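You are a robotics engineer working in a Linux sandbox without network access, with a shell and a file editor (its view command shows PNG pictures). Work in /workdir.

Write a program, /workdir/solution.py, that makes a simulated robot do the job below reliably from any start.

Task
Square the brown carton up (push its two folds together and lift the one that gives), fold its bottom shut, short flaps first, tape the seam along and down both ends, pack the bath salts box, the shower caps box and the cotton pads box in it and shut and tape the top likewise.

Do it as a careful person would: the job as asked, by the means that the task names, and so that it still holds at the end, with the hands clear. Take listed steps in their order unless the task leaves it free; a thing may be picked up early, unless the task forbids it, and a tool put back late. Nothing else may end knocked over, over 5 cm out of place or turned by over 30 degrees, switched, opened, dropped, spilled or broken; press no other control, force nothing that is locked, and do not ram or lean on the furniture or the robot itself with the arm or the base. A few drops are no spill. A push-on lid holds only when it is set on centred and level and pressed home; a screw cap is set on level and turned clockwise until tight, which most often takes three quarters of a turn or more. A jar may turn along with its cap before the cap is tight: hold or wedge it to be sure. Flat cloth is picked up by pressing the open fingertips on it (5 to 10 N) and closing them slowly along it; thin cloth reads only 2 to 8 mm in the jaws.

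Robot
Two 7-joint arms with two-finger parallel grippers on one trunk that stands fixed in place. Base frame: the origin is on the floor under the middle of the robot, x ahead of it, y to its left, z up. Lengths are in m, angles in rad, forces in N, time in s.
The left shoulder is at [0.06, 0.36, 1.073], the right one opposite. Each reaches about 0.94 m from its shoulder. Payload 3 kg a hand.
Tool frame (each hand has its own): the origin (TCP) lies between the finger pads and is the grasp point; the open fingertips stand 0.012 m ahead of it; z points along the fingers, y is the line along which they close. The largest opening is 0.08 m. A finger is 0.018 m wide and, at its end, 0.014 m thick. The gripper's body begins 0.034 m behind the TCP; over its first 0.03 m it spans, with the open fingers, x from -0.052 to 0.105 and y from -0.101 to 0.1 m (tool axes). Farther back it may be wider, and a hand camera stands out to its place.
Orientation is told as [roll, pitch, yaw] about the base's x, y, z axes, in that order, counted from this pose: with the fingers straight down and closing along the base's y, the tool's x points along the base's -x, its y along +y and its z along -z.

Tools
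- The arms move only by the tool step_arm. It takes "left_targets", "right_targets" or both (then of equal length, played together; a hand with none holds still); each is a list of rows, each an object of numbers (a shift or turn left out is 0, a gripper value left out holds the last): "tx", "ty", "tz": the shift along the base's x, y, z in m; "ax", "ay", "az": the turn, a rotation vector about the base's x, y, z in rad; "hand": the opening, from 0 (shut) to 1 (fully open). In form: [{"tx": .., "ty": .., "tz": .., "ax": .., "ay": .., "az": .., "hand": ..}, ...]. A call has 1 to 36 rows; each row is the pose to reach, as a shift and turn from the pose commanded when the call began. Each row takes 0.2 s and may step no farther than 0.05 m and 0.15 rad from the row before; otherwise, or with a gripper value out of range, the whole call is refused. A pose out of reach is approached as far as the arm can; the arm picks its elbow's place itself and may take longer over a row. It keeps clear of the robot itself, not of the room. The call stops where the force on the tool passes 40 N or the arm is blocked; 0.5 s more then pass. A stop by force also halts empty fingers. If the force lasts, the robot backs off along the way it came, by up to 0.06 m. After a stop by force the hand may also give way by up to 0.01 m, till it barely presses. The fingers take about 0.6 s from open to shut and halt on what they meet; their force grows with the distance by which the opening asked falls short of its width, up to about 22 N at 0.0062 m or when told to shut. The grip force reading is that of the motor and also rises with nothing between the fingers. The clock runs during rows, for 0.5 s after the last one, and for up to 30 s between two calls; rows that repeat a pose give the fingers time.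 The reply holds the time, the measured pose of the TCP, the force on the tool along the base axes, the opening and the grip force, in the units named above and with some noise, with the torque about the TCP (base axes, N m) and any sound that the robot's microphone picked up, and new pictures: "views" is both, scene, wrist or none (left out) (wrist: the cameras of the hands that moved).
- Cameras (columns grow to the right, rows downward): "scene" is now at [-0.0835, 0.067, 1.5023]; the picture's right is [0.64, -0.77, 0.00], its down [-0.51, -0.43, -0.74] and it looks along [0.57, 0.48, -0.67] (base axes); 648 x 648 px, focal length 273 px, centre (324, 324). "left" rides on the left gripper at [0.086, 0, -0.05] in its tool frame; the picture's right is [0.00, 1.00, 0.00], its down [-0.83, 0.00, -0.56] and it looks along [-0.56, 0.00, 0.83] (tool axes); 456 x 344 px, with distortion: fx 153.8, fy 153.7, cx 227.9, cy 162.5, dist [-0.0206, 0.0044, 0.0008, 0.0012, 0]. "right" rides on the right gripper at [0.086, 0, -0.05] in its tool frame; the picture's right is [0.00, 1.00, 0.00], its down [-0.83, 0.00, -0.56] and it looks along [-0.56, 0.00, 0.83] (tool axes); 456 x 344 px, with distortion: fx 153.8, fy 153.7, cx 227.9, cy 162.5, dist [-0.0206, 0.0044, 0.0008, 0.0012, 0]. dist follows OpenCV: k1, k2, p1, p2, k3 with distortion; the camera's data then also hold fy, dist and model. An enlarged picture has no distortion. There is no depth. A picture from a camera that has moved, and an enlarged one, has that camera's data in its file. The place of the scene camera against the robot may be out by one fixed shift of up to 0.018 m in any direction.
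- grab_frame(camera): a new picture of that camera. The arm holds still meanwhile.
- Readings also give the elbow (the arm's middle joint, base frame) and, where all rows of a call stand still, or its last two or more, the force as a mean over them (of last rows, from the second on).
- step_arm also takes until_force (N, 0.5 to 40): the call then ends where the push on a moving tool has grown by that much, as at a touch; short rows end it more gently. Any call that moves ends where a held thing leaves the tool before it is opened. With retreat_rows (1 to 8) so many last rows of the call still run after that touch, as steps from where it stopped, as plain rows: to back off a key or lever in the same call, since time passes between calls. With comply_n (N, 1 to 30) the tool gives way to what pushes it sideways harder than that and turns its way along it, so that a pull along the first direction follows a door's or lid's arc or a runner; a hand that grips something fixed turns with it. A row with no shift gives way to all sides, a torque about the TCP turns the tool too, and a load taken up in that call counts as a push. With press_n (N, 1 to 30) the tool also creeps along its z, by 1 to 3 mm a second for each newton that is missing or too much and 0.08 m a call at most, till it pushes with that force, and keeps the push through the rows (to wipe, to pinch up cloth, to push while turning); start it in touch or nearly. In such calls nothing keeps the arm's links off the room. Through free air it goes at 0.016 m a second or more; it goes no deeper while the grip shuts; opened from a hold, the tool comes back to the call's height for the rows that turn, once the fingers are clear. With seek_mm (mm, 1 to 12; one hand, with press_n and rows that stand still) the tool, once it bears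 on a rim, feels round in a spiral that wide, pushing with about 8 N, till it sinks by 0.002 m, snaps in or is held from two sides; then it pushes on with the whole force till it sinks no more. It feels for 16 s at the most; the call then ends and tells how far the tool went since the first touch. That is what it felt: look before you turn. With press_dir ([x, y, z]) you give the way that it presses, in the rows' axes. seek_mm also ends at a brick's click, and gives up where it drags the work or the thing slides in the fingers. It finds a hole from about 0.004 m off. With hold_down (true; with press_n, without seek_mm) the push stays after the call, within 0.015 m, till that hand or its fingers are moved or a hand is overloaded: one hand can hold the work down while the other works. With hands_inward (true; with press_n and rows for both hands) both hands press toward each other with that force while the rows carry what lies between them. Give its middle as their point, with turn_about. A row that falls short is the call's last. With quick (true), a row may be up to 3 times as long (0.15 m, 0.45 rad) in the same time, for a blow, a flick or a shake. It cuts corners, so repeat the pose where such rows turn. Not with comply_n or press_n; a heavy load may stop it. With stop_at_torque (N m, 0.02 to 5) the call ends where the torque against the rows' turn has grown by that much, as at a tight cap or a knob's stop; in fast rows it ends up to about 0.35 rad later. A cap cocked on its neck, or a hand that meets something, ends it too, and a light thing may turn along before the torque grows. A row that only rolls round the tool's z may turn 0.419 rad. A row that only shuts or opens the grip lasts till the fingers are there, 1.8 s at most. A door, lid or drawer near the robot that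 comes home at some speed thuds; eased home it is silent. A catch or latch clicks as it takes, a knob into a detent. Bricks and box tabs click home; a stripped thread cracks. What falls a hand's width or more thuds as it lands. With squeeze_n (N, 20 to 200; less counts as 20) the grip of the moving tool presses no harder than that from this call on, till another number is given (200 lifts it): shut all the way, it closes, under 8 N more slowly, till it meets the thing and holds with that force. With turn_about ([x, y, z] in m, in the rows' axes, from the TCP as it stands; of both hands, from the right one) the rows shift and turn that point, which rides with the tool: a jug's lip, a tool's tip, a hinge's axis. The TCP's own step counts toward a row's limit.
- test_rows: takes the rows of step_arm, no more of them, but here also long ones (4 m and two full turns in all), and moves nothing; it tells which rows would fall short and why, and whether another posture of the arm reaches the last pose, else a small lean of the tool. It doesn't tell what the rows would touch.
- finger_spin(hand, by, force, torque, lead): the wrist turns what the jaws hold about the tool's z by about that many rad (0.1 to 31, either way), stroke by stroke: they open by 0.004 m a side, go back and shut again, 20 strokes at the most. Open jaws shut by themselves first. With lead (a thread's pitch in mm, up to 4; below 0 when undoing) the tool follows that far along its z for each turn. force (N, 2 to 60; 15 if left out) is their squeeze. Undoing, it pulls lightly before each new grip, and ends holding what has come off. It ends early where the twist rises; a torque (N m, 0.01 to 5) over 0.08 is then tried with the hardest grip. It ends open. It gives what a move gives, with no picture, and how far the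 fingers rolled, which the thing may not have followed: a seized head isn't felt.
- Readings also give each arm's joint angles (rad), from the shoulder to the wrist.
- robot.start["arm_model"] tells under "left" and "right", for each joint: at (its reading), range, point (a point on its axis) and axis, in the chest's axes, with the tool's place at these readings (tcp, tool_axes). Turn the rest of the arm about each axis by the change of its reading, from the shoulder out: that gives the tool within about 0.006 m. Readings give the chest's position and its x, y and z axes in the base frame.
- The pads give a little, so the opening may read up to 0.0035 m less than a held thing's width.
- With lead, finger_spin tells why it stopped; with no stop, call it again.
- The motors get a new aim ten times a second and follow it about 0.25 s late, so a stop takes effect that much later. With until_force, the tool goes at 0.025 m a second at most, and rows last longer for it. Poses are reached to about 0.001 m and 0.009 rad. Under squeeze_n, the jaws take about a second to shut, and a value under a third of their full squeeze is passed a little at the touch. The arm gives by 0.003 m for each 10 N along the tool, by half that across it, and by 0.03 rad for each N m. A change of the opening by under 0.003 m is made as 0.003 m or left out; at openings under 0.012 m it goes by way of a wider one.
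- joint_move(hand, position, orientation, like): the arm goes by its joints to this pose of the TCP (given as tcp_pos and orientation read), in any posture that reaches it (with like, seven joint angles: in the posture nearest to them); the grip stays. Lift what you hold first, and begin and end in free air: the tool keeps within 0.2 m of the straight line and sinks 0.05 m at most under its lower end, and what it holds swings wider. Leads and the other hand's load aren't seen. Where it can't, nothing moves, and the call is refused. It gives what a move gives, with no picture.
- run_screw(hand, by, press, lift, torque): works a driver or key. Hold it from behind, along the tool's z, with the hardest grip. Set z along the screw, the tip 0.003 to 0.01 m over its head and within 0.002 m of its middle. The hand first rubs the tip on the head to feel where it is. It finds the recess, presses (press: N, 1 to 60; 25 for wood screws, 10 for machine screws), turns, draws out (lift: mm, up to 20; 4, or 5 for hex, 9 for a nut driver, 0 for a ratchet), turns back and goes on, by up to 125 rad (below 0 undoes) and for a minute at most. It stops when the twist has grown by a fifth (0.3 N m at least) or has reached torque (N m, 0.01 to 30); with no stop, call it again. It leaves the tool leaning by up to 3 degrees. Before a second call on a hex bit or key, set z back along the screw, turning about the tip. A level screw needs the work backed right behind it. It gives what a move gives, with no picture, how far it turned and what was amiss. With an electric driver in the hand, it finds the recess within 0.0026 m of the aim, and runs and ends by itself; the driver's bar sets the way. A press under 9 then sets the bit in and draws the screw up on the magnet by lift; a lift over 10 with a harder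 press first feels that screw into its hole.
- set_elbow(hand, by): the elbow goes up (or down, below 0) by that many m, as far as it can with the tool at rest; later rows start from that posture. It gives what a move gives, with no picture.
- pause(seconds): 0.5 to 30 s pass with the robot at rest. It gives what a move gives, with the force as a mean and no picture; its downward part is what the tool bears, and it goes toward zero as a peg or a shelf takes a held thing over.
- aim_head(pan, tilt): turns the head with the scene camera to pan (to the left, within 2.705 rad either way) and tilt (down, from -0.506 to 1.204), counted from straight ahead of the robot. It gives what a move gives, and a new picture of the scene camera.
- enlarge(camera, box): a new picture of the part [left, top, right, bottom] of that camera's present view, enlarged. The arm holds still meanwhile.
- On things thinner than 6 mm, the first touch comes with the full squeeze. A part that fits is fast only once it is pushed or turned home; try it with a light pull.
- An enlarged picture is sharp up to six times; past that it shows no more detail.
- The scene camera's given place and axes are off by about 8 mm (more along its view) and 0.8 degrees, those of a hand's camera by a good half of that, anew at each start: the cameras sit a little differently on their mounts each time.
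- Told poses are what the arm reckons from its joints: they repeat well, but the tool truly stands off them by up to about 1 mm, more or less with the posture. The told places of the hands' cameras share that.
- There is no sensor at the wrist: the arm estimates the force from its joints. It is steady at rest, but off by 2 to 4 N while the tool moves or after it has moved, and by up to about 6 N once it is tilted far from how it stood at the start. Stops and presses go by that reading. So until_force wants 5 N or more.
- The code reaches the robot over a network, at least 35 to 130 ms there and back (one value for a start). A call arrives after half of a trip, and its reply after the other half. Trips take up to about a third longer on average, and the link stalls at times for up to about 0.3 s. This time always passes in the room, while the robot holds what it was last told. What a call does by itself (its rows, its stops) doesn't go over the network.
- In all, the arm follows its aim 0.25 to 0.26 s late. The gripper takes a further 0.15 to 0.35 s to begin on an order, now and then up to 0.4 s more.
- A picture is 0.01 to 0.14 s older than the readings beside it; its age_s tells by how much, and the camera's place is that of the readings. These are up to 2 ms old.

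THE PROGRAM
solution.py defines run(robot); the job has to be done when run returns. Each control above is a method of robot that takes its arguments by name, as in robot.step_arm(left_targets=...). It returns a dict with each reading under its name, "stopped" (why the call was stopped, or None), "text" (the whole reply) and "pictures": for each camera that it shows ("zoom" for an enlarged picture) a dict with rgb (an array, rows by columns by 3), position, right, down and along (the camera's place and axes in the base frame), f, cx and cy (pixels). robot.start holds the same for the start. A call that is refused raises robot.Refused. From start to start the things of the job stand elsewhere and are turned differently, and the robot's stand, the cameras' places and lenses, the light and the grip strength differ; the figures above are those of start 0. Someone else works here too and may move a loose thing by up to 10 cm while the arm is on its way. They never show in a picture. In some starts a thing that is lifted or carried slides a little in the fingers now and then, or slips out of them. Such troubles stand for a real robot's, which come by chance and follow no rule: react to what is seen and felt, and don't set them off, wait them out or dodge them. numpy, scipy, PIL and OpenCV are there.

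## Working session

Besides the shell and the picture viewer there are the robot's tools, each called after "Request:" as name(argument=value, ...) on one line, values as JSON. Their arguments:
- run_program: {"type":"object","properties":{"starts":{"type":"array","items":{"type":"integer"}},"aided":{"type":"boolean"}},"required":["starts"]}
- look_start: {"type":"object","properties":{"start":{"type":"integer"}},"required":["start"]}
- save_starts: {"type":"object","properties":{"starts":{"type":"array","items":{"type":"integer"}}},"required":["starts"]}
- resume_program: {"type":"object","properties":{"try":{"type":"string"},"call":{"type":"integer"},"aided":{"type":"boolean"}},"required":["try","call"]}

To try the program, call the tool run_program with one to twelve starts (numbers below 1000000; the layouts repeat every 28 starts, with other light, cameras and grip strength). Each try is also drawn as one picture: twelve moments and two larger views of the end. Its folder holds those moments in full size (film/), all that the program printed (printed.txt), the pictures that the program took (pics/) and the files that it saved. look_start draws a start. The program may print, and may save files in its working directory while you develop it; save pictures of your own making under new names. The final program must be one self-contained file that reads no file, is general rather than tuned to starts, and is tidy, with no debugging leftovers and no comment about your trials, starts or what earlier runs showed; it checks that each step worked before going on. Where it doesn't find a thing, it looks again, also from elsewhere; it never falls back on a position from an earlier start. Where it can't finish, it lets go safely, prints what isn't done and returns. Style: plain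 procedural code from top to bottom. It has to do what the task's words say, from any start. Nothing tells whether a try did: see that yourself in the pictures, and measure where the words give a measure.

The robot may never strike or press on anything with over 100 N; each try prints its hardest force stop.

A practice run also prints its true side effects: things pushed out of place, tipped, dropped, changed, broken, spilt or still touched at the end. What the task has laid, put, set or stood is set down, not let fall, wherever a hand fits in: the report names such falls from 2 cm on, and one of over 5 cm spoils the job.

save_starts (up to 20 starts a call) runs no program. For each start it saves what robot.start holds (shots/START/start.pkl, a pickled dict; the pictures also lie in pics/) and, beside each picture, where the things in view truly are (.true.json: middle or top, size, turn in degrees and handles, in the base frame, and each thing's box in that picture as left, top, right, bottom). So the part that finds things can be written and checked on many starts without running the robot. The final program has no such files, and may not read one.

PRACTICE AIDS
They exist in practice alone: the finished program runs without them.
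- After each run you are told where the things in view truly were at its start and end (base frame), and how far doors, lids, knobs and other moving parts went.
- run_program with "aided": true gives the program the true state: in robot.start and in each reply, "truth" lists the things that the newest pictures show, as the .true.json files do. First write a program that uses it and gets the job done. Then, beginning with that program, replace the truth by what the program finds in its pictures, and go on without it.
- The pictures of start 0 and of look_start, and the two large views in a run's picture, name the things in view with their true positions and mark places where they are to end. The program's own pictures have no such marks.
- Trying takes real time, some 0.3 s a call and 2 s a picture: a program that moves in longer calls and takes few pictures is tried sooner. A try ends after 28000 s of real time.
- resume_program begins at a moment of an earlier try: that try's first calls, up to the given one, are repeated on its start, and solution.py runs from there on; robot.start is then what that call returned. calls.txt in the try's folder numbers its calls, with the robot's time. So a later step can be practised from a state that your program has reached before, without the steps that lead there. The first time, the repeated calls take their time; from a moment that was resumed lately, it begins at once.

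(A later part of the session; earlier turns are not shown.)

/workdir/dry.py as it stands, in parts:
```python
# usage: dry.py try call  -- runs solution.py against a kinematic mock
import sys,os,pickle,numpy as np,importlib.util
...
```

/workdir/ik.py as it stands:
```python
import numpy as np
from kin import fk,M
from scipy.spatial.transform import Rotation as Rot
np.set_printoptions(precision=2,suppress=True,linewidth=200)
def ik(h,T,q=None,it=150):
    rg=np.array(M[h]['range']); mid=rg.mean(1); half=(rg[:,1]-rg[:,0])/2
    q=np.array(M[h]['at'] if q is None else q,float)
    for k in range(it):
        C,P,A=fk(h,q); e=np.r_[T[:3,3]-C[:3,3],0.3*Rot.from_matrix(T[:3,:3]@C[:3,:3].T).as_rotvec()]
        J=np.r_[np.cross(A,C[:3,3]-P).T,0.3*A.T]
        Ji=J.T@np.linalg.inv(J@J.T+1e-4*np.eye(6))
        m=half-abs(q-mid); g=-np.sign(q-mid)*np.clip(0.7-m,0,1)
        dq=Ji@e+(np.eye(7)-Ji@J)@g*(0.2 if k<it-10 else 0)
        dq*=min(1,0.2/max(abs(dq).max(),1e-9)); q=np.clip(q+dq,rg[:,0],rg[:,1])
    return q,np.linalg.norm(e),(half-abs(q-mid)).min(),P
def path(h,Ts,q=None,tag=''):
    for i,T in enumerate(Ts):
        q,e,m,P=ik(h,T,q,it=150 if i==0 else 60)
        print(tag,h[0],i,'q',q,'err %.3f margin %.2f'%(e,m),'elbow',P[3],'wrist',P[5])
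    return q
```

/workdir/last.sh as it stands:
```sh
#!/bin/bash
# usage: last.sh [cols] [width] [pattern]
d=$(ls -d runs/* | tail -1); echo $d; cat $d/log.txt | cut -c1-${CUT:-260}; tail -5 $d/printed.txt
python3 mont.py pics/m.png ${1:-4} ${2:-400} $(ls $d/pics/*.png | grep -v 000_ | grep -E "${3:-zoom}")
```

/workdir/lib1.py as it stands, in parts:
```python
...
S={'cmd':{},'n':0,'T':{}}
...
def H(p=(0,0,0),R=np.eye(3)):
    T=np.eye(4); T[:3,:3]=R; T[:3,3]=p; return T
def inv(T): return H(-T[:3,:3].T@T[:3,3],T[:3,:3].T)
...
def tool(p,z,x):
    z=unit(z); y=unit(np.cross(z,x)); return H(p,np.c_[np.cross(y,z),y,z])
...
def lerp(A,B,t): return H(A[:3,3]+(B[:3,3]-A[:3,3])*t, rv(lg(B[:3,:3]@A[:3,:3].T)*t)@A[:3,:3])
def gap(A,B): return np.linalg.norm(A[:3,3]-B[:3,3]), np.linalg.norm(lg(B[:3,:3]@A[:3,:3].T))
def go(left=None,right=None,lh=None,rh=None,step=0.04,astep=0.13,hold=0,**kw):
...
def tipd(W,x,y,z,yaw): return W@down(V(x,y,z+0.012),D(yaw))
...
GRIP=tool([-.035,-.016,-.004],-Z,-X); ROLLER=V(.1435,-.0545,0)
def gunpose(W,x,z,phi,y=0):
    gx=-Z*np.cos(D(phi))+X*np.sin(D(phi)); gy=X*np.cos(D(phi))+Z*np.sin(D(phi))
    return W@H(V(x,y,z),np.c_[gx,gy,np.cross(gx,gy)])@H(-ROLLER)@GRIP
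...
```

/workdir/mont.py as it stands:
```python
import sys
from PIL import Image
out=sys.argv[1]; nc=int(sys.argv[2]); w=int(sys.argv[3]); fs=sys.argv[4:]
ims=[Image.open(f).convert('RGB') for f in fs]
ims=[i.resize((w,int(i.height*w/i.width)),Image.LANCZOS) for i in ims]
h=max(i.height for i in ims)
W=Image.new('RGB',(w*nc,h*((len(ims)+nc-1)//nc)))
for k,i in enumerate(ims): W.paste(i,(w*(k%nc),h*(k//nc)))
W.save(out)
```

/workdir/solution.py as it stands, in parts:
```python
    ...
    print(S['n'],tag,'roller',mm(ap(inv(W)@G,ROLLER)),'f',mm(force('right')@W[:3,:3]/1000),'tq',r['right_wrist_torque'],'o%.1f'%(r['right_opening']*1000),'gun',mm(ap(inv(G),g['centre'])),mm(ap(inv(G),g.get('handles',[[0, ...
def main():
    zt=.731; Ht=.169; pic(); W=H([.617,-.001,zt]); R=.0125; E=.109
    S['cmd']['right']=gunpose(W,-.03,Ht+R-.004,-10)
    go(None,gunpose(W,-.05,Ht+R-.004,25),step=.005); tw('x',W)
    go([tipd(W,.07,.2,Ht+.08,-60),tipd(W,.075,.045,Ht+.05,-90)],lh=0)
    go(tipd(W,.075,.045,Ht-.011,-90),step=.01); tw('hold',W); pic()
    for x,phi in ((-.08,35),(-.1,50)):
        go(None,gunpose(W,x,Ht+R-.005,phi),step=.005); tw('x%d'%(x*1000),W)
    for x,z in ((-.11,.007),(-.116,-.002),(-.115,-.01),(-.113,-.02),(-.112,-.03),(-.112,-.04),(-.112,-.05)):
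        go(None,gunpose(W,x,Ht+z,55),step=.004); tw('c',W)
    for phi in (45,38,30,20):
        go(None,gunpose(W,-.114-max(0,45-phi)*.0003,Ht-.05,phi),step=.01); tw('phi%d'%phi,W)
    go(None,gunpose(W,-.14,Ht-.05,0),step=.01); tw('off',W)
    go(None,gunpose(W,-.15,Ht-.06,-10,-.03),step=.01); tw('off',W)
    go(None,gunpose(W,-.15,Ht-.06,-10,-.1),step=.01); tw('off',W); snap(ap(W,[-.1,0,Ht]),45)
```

View /workdir/pics/m.png

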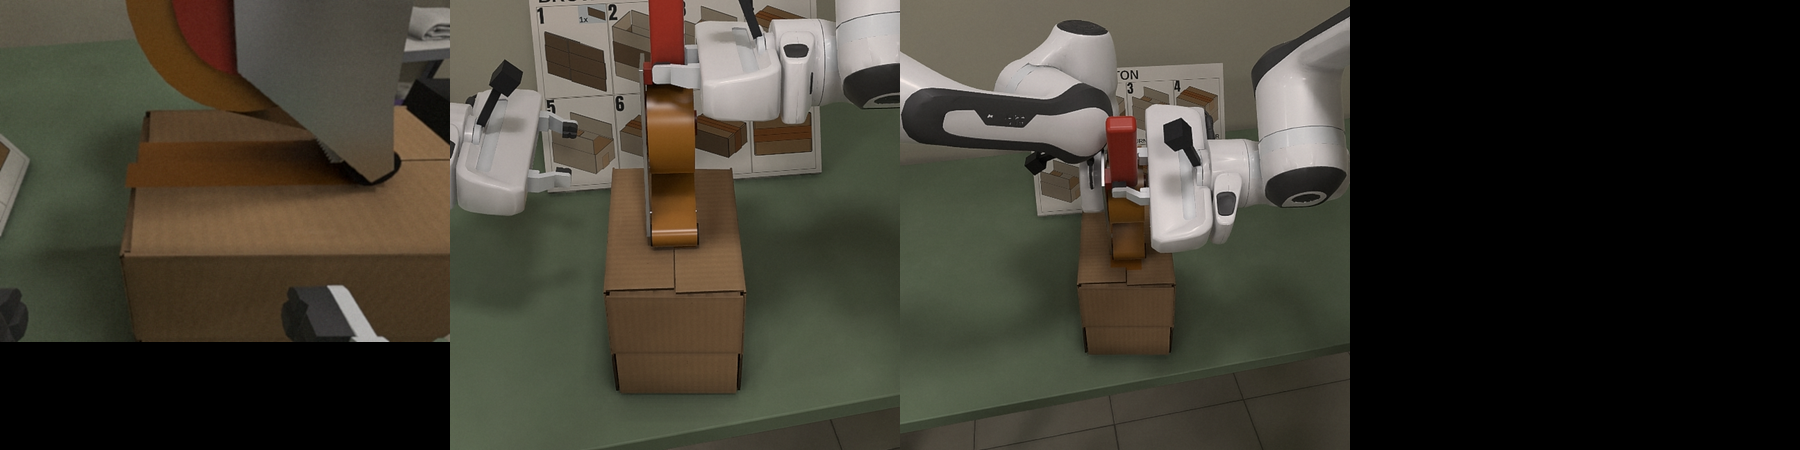

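```bash
cd /workdir && cat >> lib1.py <<'E'
def gunto(T,step=.005,astep=.06,**k):
    K=inv(GRIP)@H(ROLLER); A=S['cmd']['right']@K; B=T@K; g=gap(A,B); n=int(max(g[0]/step,g[1]/astep))+1
    return go(None,[lerp(A,B,(i+1)/n)@inv(K) for i in range(n)],**k)
E
python3 - <<'E'
s=open('solution.py').read(); s=s[s.index('def main'):]
s=s.replace("go(None,gunpose(","gunto(gunpose(")
s=s.replace("    go([tipd(W,.07,.2,Ht+.08,-60),tipd(W,.075,.045,Ht+.05,-90)],lh=0)\n    go(tipd(W,.075,.045,Ht-.011,-90),step=.01)","    hp=W@tool([.05,.045,Ht+.008],[0,-.87,-.5],Z)@H(-Z*.012)\n    go([H([0,.05,.04])@hp,H(Z*.02)@hp],lh=.6)\n    go(H(-Z*.012)@hp,step=.01)")
open('solution.py','w').write(open('lib1.py').read()+s)
E
python3 dry.py 028_start14 129
```

```text
dry ok 24 calls
```

Request:
resume_program(try="028_start14", call=129, aided=true)

```text
start 14: the program ran to its end; ended at 237 s after 21 calls; force stops 1, the hardest at 59 N; side effects: supply carton back bottom is still touched; tape gun is still touched; picture: runs/030_start14/film.png
truly, at the start (base frame, m): brown carton middle [0.659, -0.011, 0.733], turned -91.0 degrees; bath salts box middle [0.495, 0.181, 0.756], turned -110.0 degrees; brown carton inside top [0.617, -0.01, 0.805], turned -91.0 degrees; shower caps box middle [0.786, 0.263, 0.747], turned 165.0 degrees; cotton pads box middle [0.651, 0.192, 0.758], turned 157.0 degrees; brown carton back bottom flap middle [0.574, -0.15, 0.742], turned to 0.0 degrees (shut 90.0, open 0.0); brown carton back wall middle [0.658, -0.151, 0.742], turned to 178.0 degrees (shut 90.0, open 0.0); brown carton back top flap middle [0.741, -0.152, 0.742], turned to 0.0 degrees (shut 90.0, open 0.0); brown carton front bottom flap middle [0.575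, -0.01, 0.733], turned to 0.0 degrees (shut 90.0, open 0.0); brown carton left bottom flap middle [0.579, 0.025, 0.739], turned to 0.0 degrees (shut 90.0, open 0.0); brown carton left wall middle [0.659, 0.024, 0.739], turned to 2.0 degrees (shut 90.0, open 0.0); brown carton front top flap middle [0.743, -0.012, 0.733], turned to 0.0 degrees (shut 90.0, open 0.0); brown carton left top flap middle [0.739, 0.024, 0.739], turned to 0.0 degrees (shut 90.0, open 0.0); red tape gun middle [0.761, -0.449, 0.76], turned 25.0 degrees
truly, at the end (base frame, m): brown carton middle [0.614, -0.049, 0.85], turned 0.0 degrees; bath salts box middle [0.498, 0.521, 0.756], turned 180.0 degrees; brown carton inside top [0.615, 0.024, 0.891], turned 0.0 degrees; shower caps box middle [0.699, 0.52, 0.747], turned -180.0 degrees; cotton pads box middle [0.601, 0.52, 0.758], turned -180.0 degrees; brown carton right bottom flap middle [0.689, 0.025, 0.888], turned to 97.0 degrees (shut 90.0, open 0.0); brown carton back bottom flap middle [0.621, 0.06, 0.895], turned to 90.6 degrees (shut 90.0, open 0.0); red tape gun middle [0.548, 0.008, 1.037], turned 24.0 degrees; brown carton right wall middle [0.725, 0.022, 0.848], turned to 87.2 degrees (shut 90.0, open 0.0); brown carton back wall middle [0.622, 0.095, 0.847], turned to 92.8 degrees (shut 90.0, open 0.0); brown carton front bottom flap middle [0.614, -0.012, 0.897], turned to 90.3 degrees (shut 90.0, open 0.0); brown carton left bottom flap middle [0.547, 0.023, 0.891], turned to 92.2 degrees (shut 90.0, open 0.0); brown carton right top flap middle [0.725, 0.02, 0.769], turned to 0.0 degrees (shut 90.0, open 0.0); brown carton back top flap middle [0.621, 0.081, 0.765], turned to 18.2 degrees (shut 90.0, open 0.0); brown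 carton left wall middle [0.511, 0.024, 0.848], turned to 87.2 degrees (shut 90.0, open 0.0); brown carton front top flap middle [0.614, -0.054, 0.767], turned to -4.6 degrees (shut 90.0, open 0.0)
truly, parts that move: brown carton back bottom flap turns from 90 (shut) to 0 (open) degrees: 0 at the start, 0 to 90.6 on the way, 90.6 at the end; brown carton back wall turns from 90 (shut) to 0 (open) degrees: 178 at the start, 92.8 to 178 on the way, 92.8 at the end; brown carton back top flap turns from 90 (shut) to 0 (open) degrees: 0 at the start, 0 to 18.2 on the way, 18.2 at the end; brown carton front bottom flap turns from 90 (shut) to 0 (open) degrees: 0 at the start, 0 to 90.4 on the way, 90.3 at the end; brown carton left bottom flap turns from 90 (shut) to 0 (open) degrees: 0 at the start, 0 to 92.2 on the way, 92.2 at the end; brown carton left wall turns from 90 (shut) to 0 (open) degrees: 2 at the start, 2 to 87.2 on the way, 87.2 at the end; brown carton front top flap turns from 90 (shut) to 0 (open) degrees: 0 at the start, -7.9 to 1.3 on the way, -4.6 at the end; brown carton left top flap turns from 90 (shut) to 0 (open) degrees: 0 at the start, 0 to 0 on the way, 0 at the end
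```

```bash
cd /workdir && CUT=150 ./last.sh 4 450 'zoom'
```

```text
runs/030_start14
   [3 step_arm] heard: rip
3 x roller (-49,0,178) f (6,-3,2) tq [0.31, -0.24, 0.67] o21.8 gun (2,1,0) (-92,-15,0)  B (0,0,119) y0 [90, 90] Lf (-2,1,1)
5 hold roller (-50,-1,178) f (6,-3,1) tq [0.41, -0.2, 0.63] o21.8 gun (2,1,0) (-92,-15,-1)  B (0,0,119) y0 [90, 90] Lf (-3,0,28)
   [7 step_arm] heard: rip
7 x-80 roller (-80,-1,178) f (5,-2,0) tq [0.18, -0.24, 0.54] o21.8 gun (1,2,-1) (-92,-16,-1)  B (0,0,119) y0 [90, 90] Lf (-3,1,26)
   [8 step_arm] heard: rip
8 x-100 roller (-100,-1,176) f (4,-3,-4) tq [0.41, -0.12, 0.57] o21.8 gun (2,1,-1) (-92,-16,0)  B (0,0,119) y0 [90, 90] Lf (-3,1,27)
9 c roller (-110,0,176) f (3,-4,0) tq [0.15, -0.35, 0.63] o21.8 gun (1,1,0) (-92,-16,0)  B (0,0,119) y0 [90, 90] Lf (-3,1,28)
10 c roller (-115,1,172) f (0,-3,4) tq [0.16, -0.66, 0.49] o22.2 gun (1,2,0) (-92,-17,0)  B (0,0,119) y0 [90, 90] Lf (-3,1,27)
11 c roller (-113,1,163) f (4,-2,2) tq [0.18, -0.84, 0.62] o23.8 gun (-1,5,0) (-93,-22,-1)  B (0,0,119) y0 [90, 90] Lf (-4,1,27)
12 c roller (-111,1,153) f (3,-1,2) tq [0.31, -0.87, 0.61] o25.0 gun (-4,7,0) (-93,-25,0)  B (0,0,119) y0 [90, 90] Lf (-4,1,27)
   [13 step_arm] heard: rip
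13 c roller (-109,-1,144) f (3,-3,3) tq [0.16, -1.16, 0.52] o26.1 gun (-5,8,0) (-93,-29,0)  B (0,0,119) y0 [90, 90] Lf (-4,1,27)
14 c roller (-106,-1,136) f (4,-3,6) tq [0.01, -1.58, 0.61] o27.7 gun (-6,9,-1) (-91,-31,2)  B (0,0,119) y0 [90, 90] Lf (-4,1,27)
   [15 step_arm] heard: rip
15 c roller (-106,-1,127) f (3,-3,7) tq [0.03, -1.66, 0.57] o29.3 gun (-5,11,-2) (-88,-34,4)  B (0,0,119) y0 [90, 90] Lf (-4,1,26)
16 phi45 roller (-107,0,127) f (1,-4,6) tq [0.22, -1.51, 0.16] o30.8 gun (-5,14,-2) (-86,-36,8)  B (0,2,119) y0 [90, 90] Lf (-4,1,27)
17 phi38 roller (-107,0,128) f (2,-3,9) tq [0.09, -1.76, 0.19] o32.4 gun (-6,15,-2) (-84,-38,9)  B (0,2,119) y0 [90, 90] Lf (-4,1,27)
18 phi30 roller (-109,2,128) f (2,-3,12) tq [0.28, -1.99, 0.36] o34.3 gun (-6,18,-4) (-80,-41,12)  B (0,3,119) y0 [90, 90] Lf (-3,1,26)
19 phi20 roller (-109,5,129) f (3,-2,14) tq [0.66, -2.25, 0.51] o38.2 gun (-8,22,-5) (-74,-43,15)  B (0,12,119) y0 [90, 90] Lf (-3,1,25)
   [20 step_arm] stopped in row 6 (right hand): passed its limit at 59 N
HALT stopped in row 6 (right hand): the force on the tool passed its limit at 59 N (the readings are from after the stop); the commanded pose is now t
20 halt B(618,22,848) y0 t1|w92.8 b:92,97,90,90 t:0?,0,-4,18|L(673,58,912) f(-2,1,6) o48 R(503,4,1054) f(4,-2,6) o39
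[-0.183, 0.665, 0.539, 1.822, 1.098, 0.805, 0.948] [0.382, 0.15, -0.014, 2.353, 1.895, 1.407, 0.367]
```

View /workdir/pics/m.png

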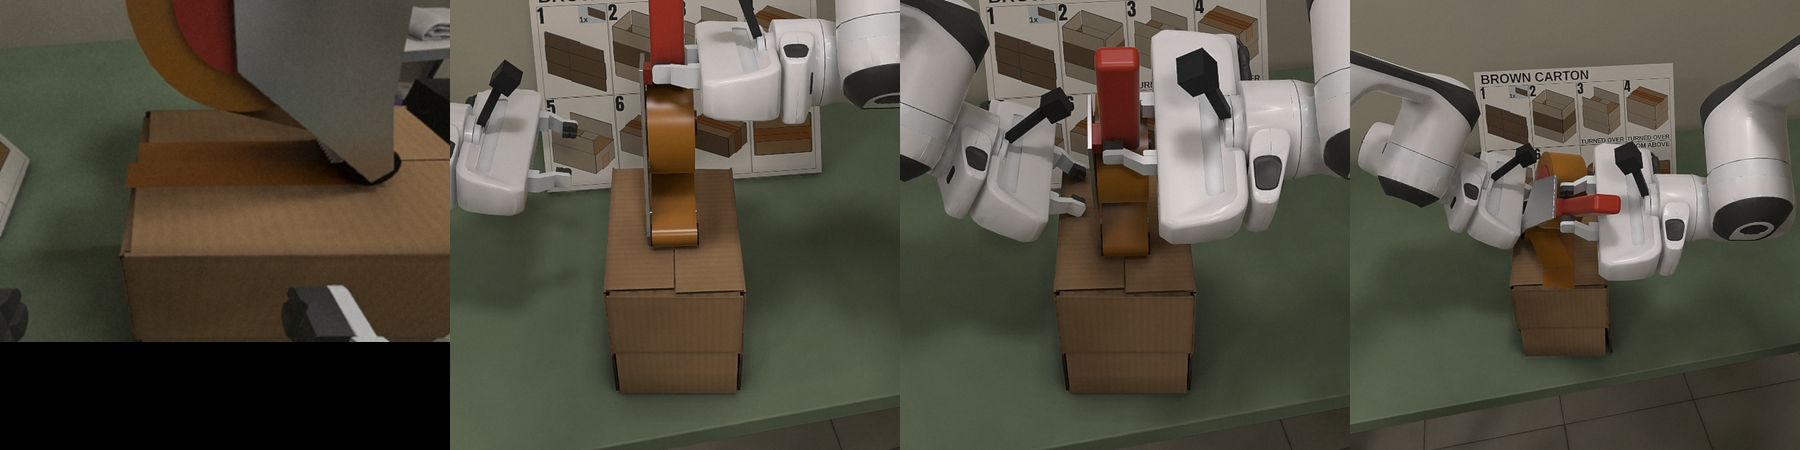

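```bash
cd /workdir && ls && cat lib1.py
```

```text
dry.py
exp_close.py
exp_overfold.py
exp_tape1.py
exp_tape2.py
exp_tip.py
ik.py
kin.py
last.sh
lib0.py
lib1.py
mont.py
pics
rect.py
runs
shots
solution.py
start0
survey.py
import numpy as np, json
from scipy.spatial.transform import Rotation as Rot
from PIL import Image
np.set_printoptions(precision=3,suppress=True,linewidth=200)
R0=np.diag([-1.,1.,-1.])
S={'cmd':{},'n':0,'T':{}}
X,Y,Z=np.eye(3)
D=np.radians
def print(*a):
    with open('log.txt','a') as f: f.write(' '.join(str(x) for x in a)+'\n')
def V(*a): return np.array(a,float)
def rpy2R(o): return Rot.from_euler('xyz',o).as_matrix()@R0
def R2rpy(R): return Rot.from_matrix(R@R0).as_euler('xyz')
def rv(v): return Rot.from_rotvec(v).as_matrix()
def lg(R): return Rot.from_matrix(R).as_rotvec()
def unit(v): v=np.array(v,float); return v/np.linalg.norm(v)
def H(p=(0,0,0),R=np.eye(3)):
    T=np.eye(4); T[:3,:3]=R; T[:3,3]=p; return T
def inv(T): return H(-T[:3,:3].T@T[:3,3],T[:3,:3].T)
def ap(T,p): return np.asarray(p,float)@T[:3,:3].T+T[:3,3]
def tool(p,z,x):
    z=unit(z); y=unit(np.cross(z,x)); return H(p,np.c_[np.cross(y,z),y,z])
def about(p,w): R=rv(w); return H(np.array(p)-R@p,R)
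def pose(h):
    r=S['r']; return H(r[h+'_tcp_pos'], rpy2R(r[h+'_orientation']))
def force(h): return np.array(S['r'][h+'_force'])
def begin(robot):
    S['robot']=robot; S['r']=robot.start
    if 'left_tcp_pos' not in robot.start: call('pause',seconds=0.5)
    for h in ('left','right'): S['cmd'][h]=pose(h)
    for t in robot.start.get('truth',[]): S['T'][t['name'].replace('brown carton ','')]=t
def call(name,**kw):
    r=getattr(S['robot'],name)(**kw); S['n']+=1
    if 'left_tcp_pos' in r: S['r']=r
    import pickle
    with open('replies.pkl','ab') as f: pickle.dump({**{k:v for k,v in S['r'].items() if k!='pictures'},'truth':list({**S['T'],**{t['name'].replace('brown carton ',''):t for t in r.get('truth',[])}}.values())},f)
    for t in r.get('truth',[]): S['T'][t['name'].replace('brown carton ','')]=dict(t,n=S['n'])
    known=('time_s','left_','right_','chest','head pan','left joints allow','right joints allow','stops so far')
    extra=[l for l in r['text'].split('\n') if l and not l.startswith(known) and 'it has an f' not in l and l!='taken']
    if extra: print('   [%d %s]'%(S['n'],name),' / '.join(extra).split('; the commanded pose')[0].replace('the force on the tool ','').replace(' (the readings are from after the stop)','')[:300]+''.join(' || '+e for e in extra[1:]))
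    return r
def lerp(A,B,t): return H(A[:3,3]+(B[:3,3]-A[:3,3])*t, rv(lg(B[:3,:3]@A[:3,:3].T)*t)@A[:3,:3])
def gap(A,B): return np.linalg.norm(A[:3,3]-B[:3,3]), np.linalg.norm(lg(B[:3,:3]@A[:3,:3].T))
def go(left=None,right=None,lh=None,rh=None,step=0.04,astep=0.13,hold=0,**kw):
    P={h:([p] if isinstance(p,np.ndarray) else list(p)) for h,p in (('left',left),('right',right)) if p is not None}
    G={'left':lh,'right':rh}
    m=max([len(p) for p in P.values()]+[1])
    for h in G:
        if G[h] is not None and h not in P: P[h]=[S['cmd'][h]]
    for h in P: P[h]=[S['cmd'][h]]+P[h]+[P[h][-1]]*(m-len(P[h])+hold)
    W={h:[] for h in P}
    for i in range(m+hold):
        g=np.array([gap(P[h][i],P[h][i+1]) for h in P]).max(0)
        n=max(1,int(np.ceil(max(g[0]/step,g[1]/astep)-1e-6)))
        for h in P: W[h]+=[lerp(P[h][i],P[h][i+1],(k+1)/n) for k in range(n)]
    N=len(next(iter(W.values())))
    for a in range(0,N,36):
        args={}
        for h in W:
            C=S['cmd'][h]; rows=[]
            for T in W[h][a:a+36]:
                row=dict(zip(['tx','ty','tz','ax','ay','az'],map(float,np.r_[T[:3,3]-C[:3,3],lg(T[:3,:3]@C[:3,:3].T)])))
                if G[h] is not None: row['hand']=float(G[h])
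                rows.append(row)
            args[h+'_targets']=rows
        r=call('step_arm',**args,**kw)
        for h in W:
            S['cmd'][h]=W[h][a:a+36][-1]; g=gap(S['cmd'][h],pose(h))
            if r['stopped'] or 'commanded pose' in r['text'] or 'press_n' in kw or 'comply_n' in kw: S['cmd'][h]=pose(h)
            elif g[0]>0.02 or g[1]>0.08: print('   OFF',h,np.array(g))
        if 'out of reach' in r['text']: raise Halt('reach')
        if r['stopped']:
            if 'until_force' not in kw and 'stop_at_torque' not in kw and not S.get('lax'): raise Halt(r['stopped'])
            break
    return r
class Halt(Exception): pass
def run(robot):
    begin(robot)
    try: main()
    except Halt as e:
        print('HALT',str(e)[:150]); sw('halt'); print(S['r']['left_joint angles'],S['r']['right_joint angles']); snap([.64,0,.9],130)
def jmove(h,T,like=None):
    kw={} if like is None else {'like':[float(x) for x in like]}
    r=call('joint_move',hand=h,position=[float(x) for x in T[:3,3]],orientation=[float(x) for x in R2rpy(T[:3,:3])],**kw)
    S['cmd'][h]=T if not r['stopped'] else pose(h)
    return r
def proj(P,x):
    d=np.array(x)-P['position']; return P['cx']+P['f']*d@P['right']/(d@P['along']),P['cy']+P['f']*d@P['down']/(d@P['along'])
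def snap(x,s=60):
    if 'scene' not in S: S['scene']=call('grab_frame',camera='scene')['pictures']['scene']
    u,v=proj(S['scene'],x); u=np.clip(u,s,648-s); v=np.clip(v,s,648-s)
    return call('enlarge',camera='scene',box=[float(u-s),float(v-s),float(u+s),float(v+s)])['pictures']['zoom']
def lookpose(cam,target,up):
    a=unit(np.array(target,float)-cam)
    right=unit(np.cross(a,up)); down=np.cross(a,right)
    Ct=np.array([[0,1,0],[-0.8272,0,-0.5618],[-0.5618,0,0.8272]]).T
    R=Rot.from_matrix(np.c_[right,down,a]@Ct.T).as_matrix()
    return H(np.array(cam)-R@np.array([0.086,0,-0.05]),R)
def mm(p): return '('+','.join('%d'%round(1000*x) for x in p)+')'
def st(tag='',F=np.eye(4)):
    T=S['T']; c=T.get('brown carton',{})
    def a(n): t=T.get(n); return '-' if t is None else '%d'%t['now']+('' if t.get('n')==S['n'] else '?')
    ang='w%.1f'%T.get('left wall',{}).get('now',-1)+' b:'+','.join(a(n+' bottom flap') for n in ('left','right','front','back'))+' t:'+','.join(a(n+' top flap') for n in ('left','right','front','back'))
    hs=' '.join('%s%s f%s o%d'%(h[0].upper(),mm(ap(inv(F),pose(h)[:3,3])),mm(force(h)@F[:3,:3]/1000),1000*S['r'][h+'_opening']) for h in ('left','right'))
    print('%d %s C%s y%d t%d | %s | %s'%(S['n'],tag,mm(ap(inv(F),c.get('centre',[0,0,0]))),c.get('yaw',0),c.get('tilt',0),ang,hs))
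def down(p,yaw=0): return H(p,rv(Z*yaw)@R0)
def relocate(h,name,to,yaw2=0):
    t=S['T'][name]; a=(D(t['yaw'])+np.pi/2)%np.pi-np.pi/2; p=V(*t['centre']); p[2]=t['foot_top_z'][1]-0.012
    g={'left':'lh','right':'rh'}[h]
    go(**{h:[down(p+Z*0.1,a),down(p,a)],g:1}); go(**{g:0},squeeze_n=20)
    q=V(to[0],to[1],p[2]+0.001)
    go(**{h:[down(p+Z*0.1,a),down(q+Z*0.1,yaw2),down(q+Z*.01,yaw2),down(q,yaw2)]}); go(**{g:1}); go(**{h:down(q+Z*0.15,yaw2)})
def cframe():
    c=S['T']['brown carton']; return H([c['centre'][0],c['centre'][1],c['foot_top_z'][0]],rv(Z*D(c['yaw'])))
def finish():
    pass
def gst(tag=''):
    g=S['T']['red tape gun']; r=S['r']
    print(S['n'],tag,'gun',g['centre'],g['yaw'],g['tilt'],g.get('handles'),'' if g.get('n')==S['n'] else '?','f',r['right_force'],'tq',r['right_wrist_torque'],'o',r['right_opening'],r['right_finger_force'])
def bframe():
    T=S['T']; f=V(*T['brown carton']['centre']); b=V(*T['back wall']['centre'])
    x=V(*T['back bottom flap']['axis']); y=-V(*T['back wall']['axis']); x=unit(x); z=unit(np.cross(x,y))
    return H((f+b)/2,np.c_[x,np.cross(z,x),z])
def sw(tag='',F=np.eye(4)):
    T=S['T']; B=inv(F)@bframe()
    def a(n): t=T.get(n); return '-' if t is None else '%d'%t['now']+('' if t.get('n')==S['n'] else '?')
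    ang='w%.1f'%T.get('back wall',{}).get('now',-1)+' b:'+','.join(a(n+' bottom flap') for n in ('left','right','front','back'))+' t:'+','.join(a(n+' top flap') for n in ('left','right','front','back'))
    hs=' '.join('%s%s f%s o%d'%(h[0].upper(),mm(ap(inv(F),pose(h)[:3,3])),mm(force(h)@F[:3,:3]/1000),1000*S['r'][h+'_opening']) for h in ('left','right'))
    print('%d %s B%s y%d t%d|%s|%s'%(S['n'],tag,mm(B[:3,3]),np.degrees(np.arctan2(B[1,0],B[0,0])),np.degrees(np.arccos(min(1,abs(B[2,1])))),ang,hs))
def tipd(W,x,y,z,yaw): return W@down(V(x,y,z+0.012),D(yaw))
def clamp(c,half,psi,lam=0,yaw=0):
    out=[]
    for s in (1,-1):
        R=rv(Y*D(psi))@tool([0,0,0],[0,-s,0],Z)[:3,:3]@rv(-Y*D(lam))
        out.append(H(c,rv(Z*yaw))@H(Y*s*half,R)@H(-Z*.012))
    return out
def both(P,**k): return go([p[0] for p in P],[p[1] for p in P],**k)
def wframe(zt,ref):
    B=bframe(); x=B[:3,0]*np.sign(B[:3,0]@ref); return H([B[0,3],B[1,3],zt],rv(Z*np.arctan2(x[1],x[0])))
def pic(s=90): snap([.64,0,.87],s)
def longpose(W,Hl,th,r,lean,x=0):
    out=[]
    for s in (1,-1):
        d=V(0,-s*np.sin(D(th)),np.cos(D(th))); n=V(0,s*np.cos(D(th)),np.sin(D(th)))
        T=tool([0,0,0],[0,-s*np.sin(D(lean)),-np.cos(D(lean))],Y*s)
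        T[:3,3]=V(x,s*.072,Hl)+d*r+n*(.002+.009*abs(n@T[:3,0]))
        out.append(W@T@H(-Z*.012))
    return out
def turn90(zt,Hl,to):
    W=wframe(zt,-Y)
    g=down(V(0,.072,Hl+.055),0)
    go([H(Z*.08)@W@g,W@g],down([.5,-.33,1.1]),lh=.5); go(lh=0)
    W2=H([to[0],to[1],zt])
    go([lerp(W,W2,t)@g for t in np.linspace(0,1,7)[1:]],astep=.1,hold=1); sw('turned')
    go(lh=.5); go(H(Z*.08)@W2@g)
def longfold(W,Hl):
    both([[H([0,s*.08,.08])@T for s,T in zip((1,-1),longpose(W,Hl,0,.045,15))],longpose(W,Hl,-20,.048,15)],lh=1,rh=1); sw('ready',W); pic()
    for th in (10,20,30,45,60,75,90,96):
        both([longpose(W,Hl,th,np.interp(th,[30,80],[.045,.032]),np.interp(th,[0,60],[15,30]))],step=.01,hold=1); sw('th%d'%th,W)
        if th in (30,96): pic()
    both([[H([0,s*.04,.1])@T for s,T in zip((1,-1),longpose(W,Hl,90,.032,30))]],step=.02); sw('rest',W); pic()
def lp(W,Hl,th,l0=20,l1=45): return longpose(W,Hl,th,np.interp(th,[30,80],[.045,.034]),np.interp(th,[0,50],[l0,l1]))
def closelong(W,Hl):
    Hs=Hl-.004
    go([tipd(W,0,.035,Hs+.12,-90),tipd(W,0,.035,Hs+.055,-90)],[H([0,-.08,.08])@lp(W,Hl,0)[1],lp(W,Hl,-20)[1]],lh=1,rh=1); sw('over',W)
    go(tipd(W,0,.035,Hs-.002,-90),step=.012); sw('held',W); pic()
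    for th in (20,45,70,96):
        go(None,[lp(W,Hl,th-12)[1],lp(W,Hl,th)[1]],step=.012); sw('R%d'%th,W)
        if th in (45,96): pic()
    go([tipd(W,0,.035,Hs+.1,-90),H([0,.03,.06])@lp(W,Hl,-20)[0],lp(W,Hl,-20)[0]]); sw('Lout',W)
    for th in (20,45,70,96):
        go([lp(W,Hl,th-12)[0],lp(W,Hl,th)[0]],step=.012); sw('L%d'%th,W)
    pic()
    both([[H([0,s*.06,.1])@T for s,T in zip((1,-1),lp(W,Hl,90))]],step=.02); sw('rest',W); pic()
GRIP=tool([-.035,-.016,-.004],-Z,-X); ROLLER=V(.1435,-.0545,0)
def gunpose(W,x,z,phi,y=0):
    gx=-Z*np.cos(D(phi))+X*np.sin(D(phi)); gy=X*np.cos(D(phi))+Z*np.sin(D(phi))
    return W@H(V(x,y,z),np.c_[gx,gy,np.cross(gx,gy)])@H(-ROLLER)@GRIP
def tw(tag,W):
    G=pose('right')@inv(GRIP); g=S['T']['red tape gun']; B=inv(W)@bframe(); T=S['T']; r=S['r']
    print(S['n'],tag,'roller',mm(ap(inv(W)@G,ROLLER)),'f',mm(force('right')@W[:3,:3]/1000),'tq',r['right_wrist_torque'],'o%.1f'%(r['right_opening']*1000),'gun',mm(ap(inv(G),g['centre'])),mm(ap(inv(G),g.get('handles',[[0,0,0]])[0])),'' if g.get('n')==S['n'] else '?','B',mm(B[:3,3]),'y%d'%np.degrees(np.arctan2(B[1,0],B[0,0])),[int(T[n+' '+S.get('end','bottom')+' flap']['now']) for n in ('front','back')],'Lf',mm(force('left')/1000))
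def gunto(T,step=.005,astep=.06,**k):
    K=inv(GRIP)@H(ROLLER); A=S['cmd']['right']@K; B=T@K; g=gap(A,B); n=int(max(g[0]/step,g[1]/astep))+1
    return go(None,[lerp(A,B,(i+1)/n)@inv(K) for i in range(n)],**k)
```

```bash
cd /workdir && diff lib1.py solution.py; cat last.sh; ls runs 2>/dev/null | tail -5; ls -d */ 
```

```text
184a185,200
> def main():
>     zt=.731; Ht=.169; pic(); W=H([.617,-.001,zt]); R=.0125; E=.109
>     S['cmd']['right']=gunpose(W,-.03,Ht+R-.004,-10)
>     gunto(gunpose(W,-.05,Ht+R-.004,25),step=.005); tw('x',W)
>     hp=W@tool([.05,.045,Ht+.008],[0,-.87,-.5],Z)@H(-Z*.012)
>     go([H([0,.05,.04])@hp,H(Z*.02)@hp],lh=.6)
>     go(H(-Z*.012)@hp,step=.01); tw('hold',W); pic()
>     for x,phi in ((-.08,35),(-.1,50)):
>         gunto(gunpose(W,x,Ht+R-.005,phi),step=.005); tw('x%d'%(x*1000),W)
>     for x,z in ((-.11,.007),(-.116,-.002),(-.115,-.01),(-.113,-.02),(-.112,-.03),(-.112,-.04),(-.112,-.05)):
>         gunto(gunpose(W,x,Ht+z,55),step=.004); tw('c',W)
>     for phi in (45,38,30,20):
>         gunto(gunpose(W,-.114-max(0,45-phi)*.0003,Ht-.05,phi),step=.01); tw('phi%d'%phi,W)
>     gunto(gunpose(W,-.14,Ht-.05,0),step=.01); tw('off',W)
>     gunto(gunpose(W,-.15,Ht-.06,-10,-.03),step=.01); tw('off',W)
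>     gunto(gunpose(W,-.15,Ht-.06,-10,-.1),step=.01); tw('off',W); snap(ap(W,[-.1,0,Ht]),45)
#!/bin/bash
# usage: last.sh [cols] [width] [pattern]
d=$(ls -d runs/* | tail -1); echo $d; cat $d/log.txt | cut -c1-${CUT:-260}; tail -5 $d/printed.txt
python3 mont.py pics/m.png ${1:-4} ${2:-400} $(ls $d/pics/*.png | grep -v 000_ | grep -E "${3:-zoom}")
026_start14
027_start14
028_start14
029_start14
030_start14
pics/
runs/
shots/
start0/
```

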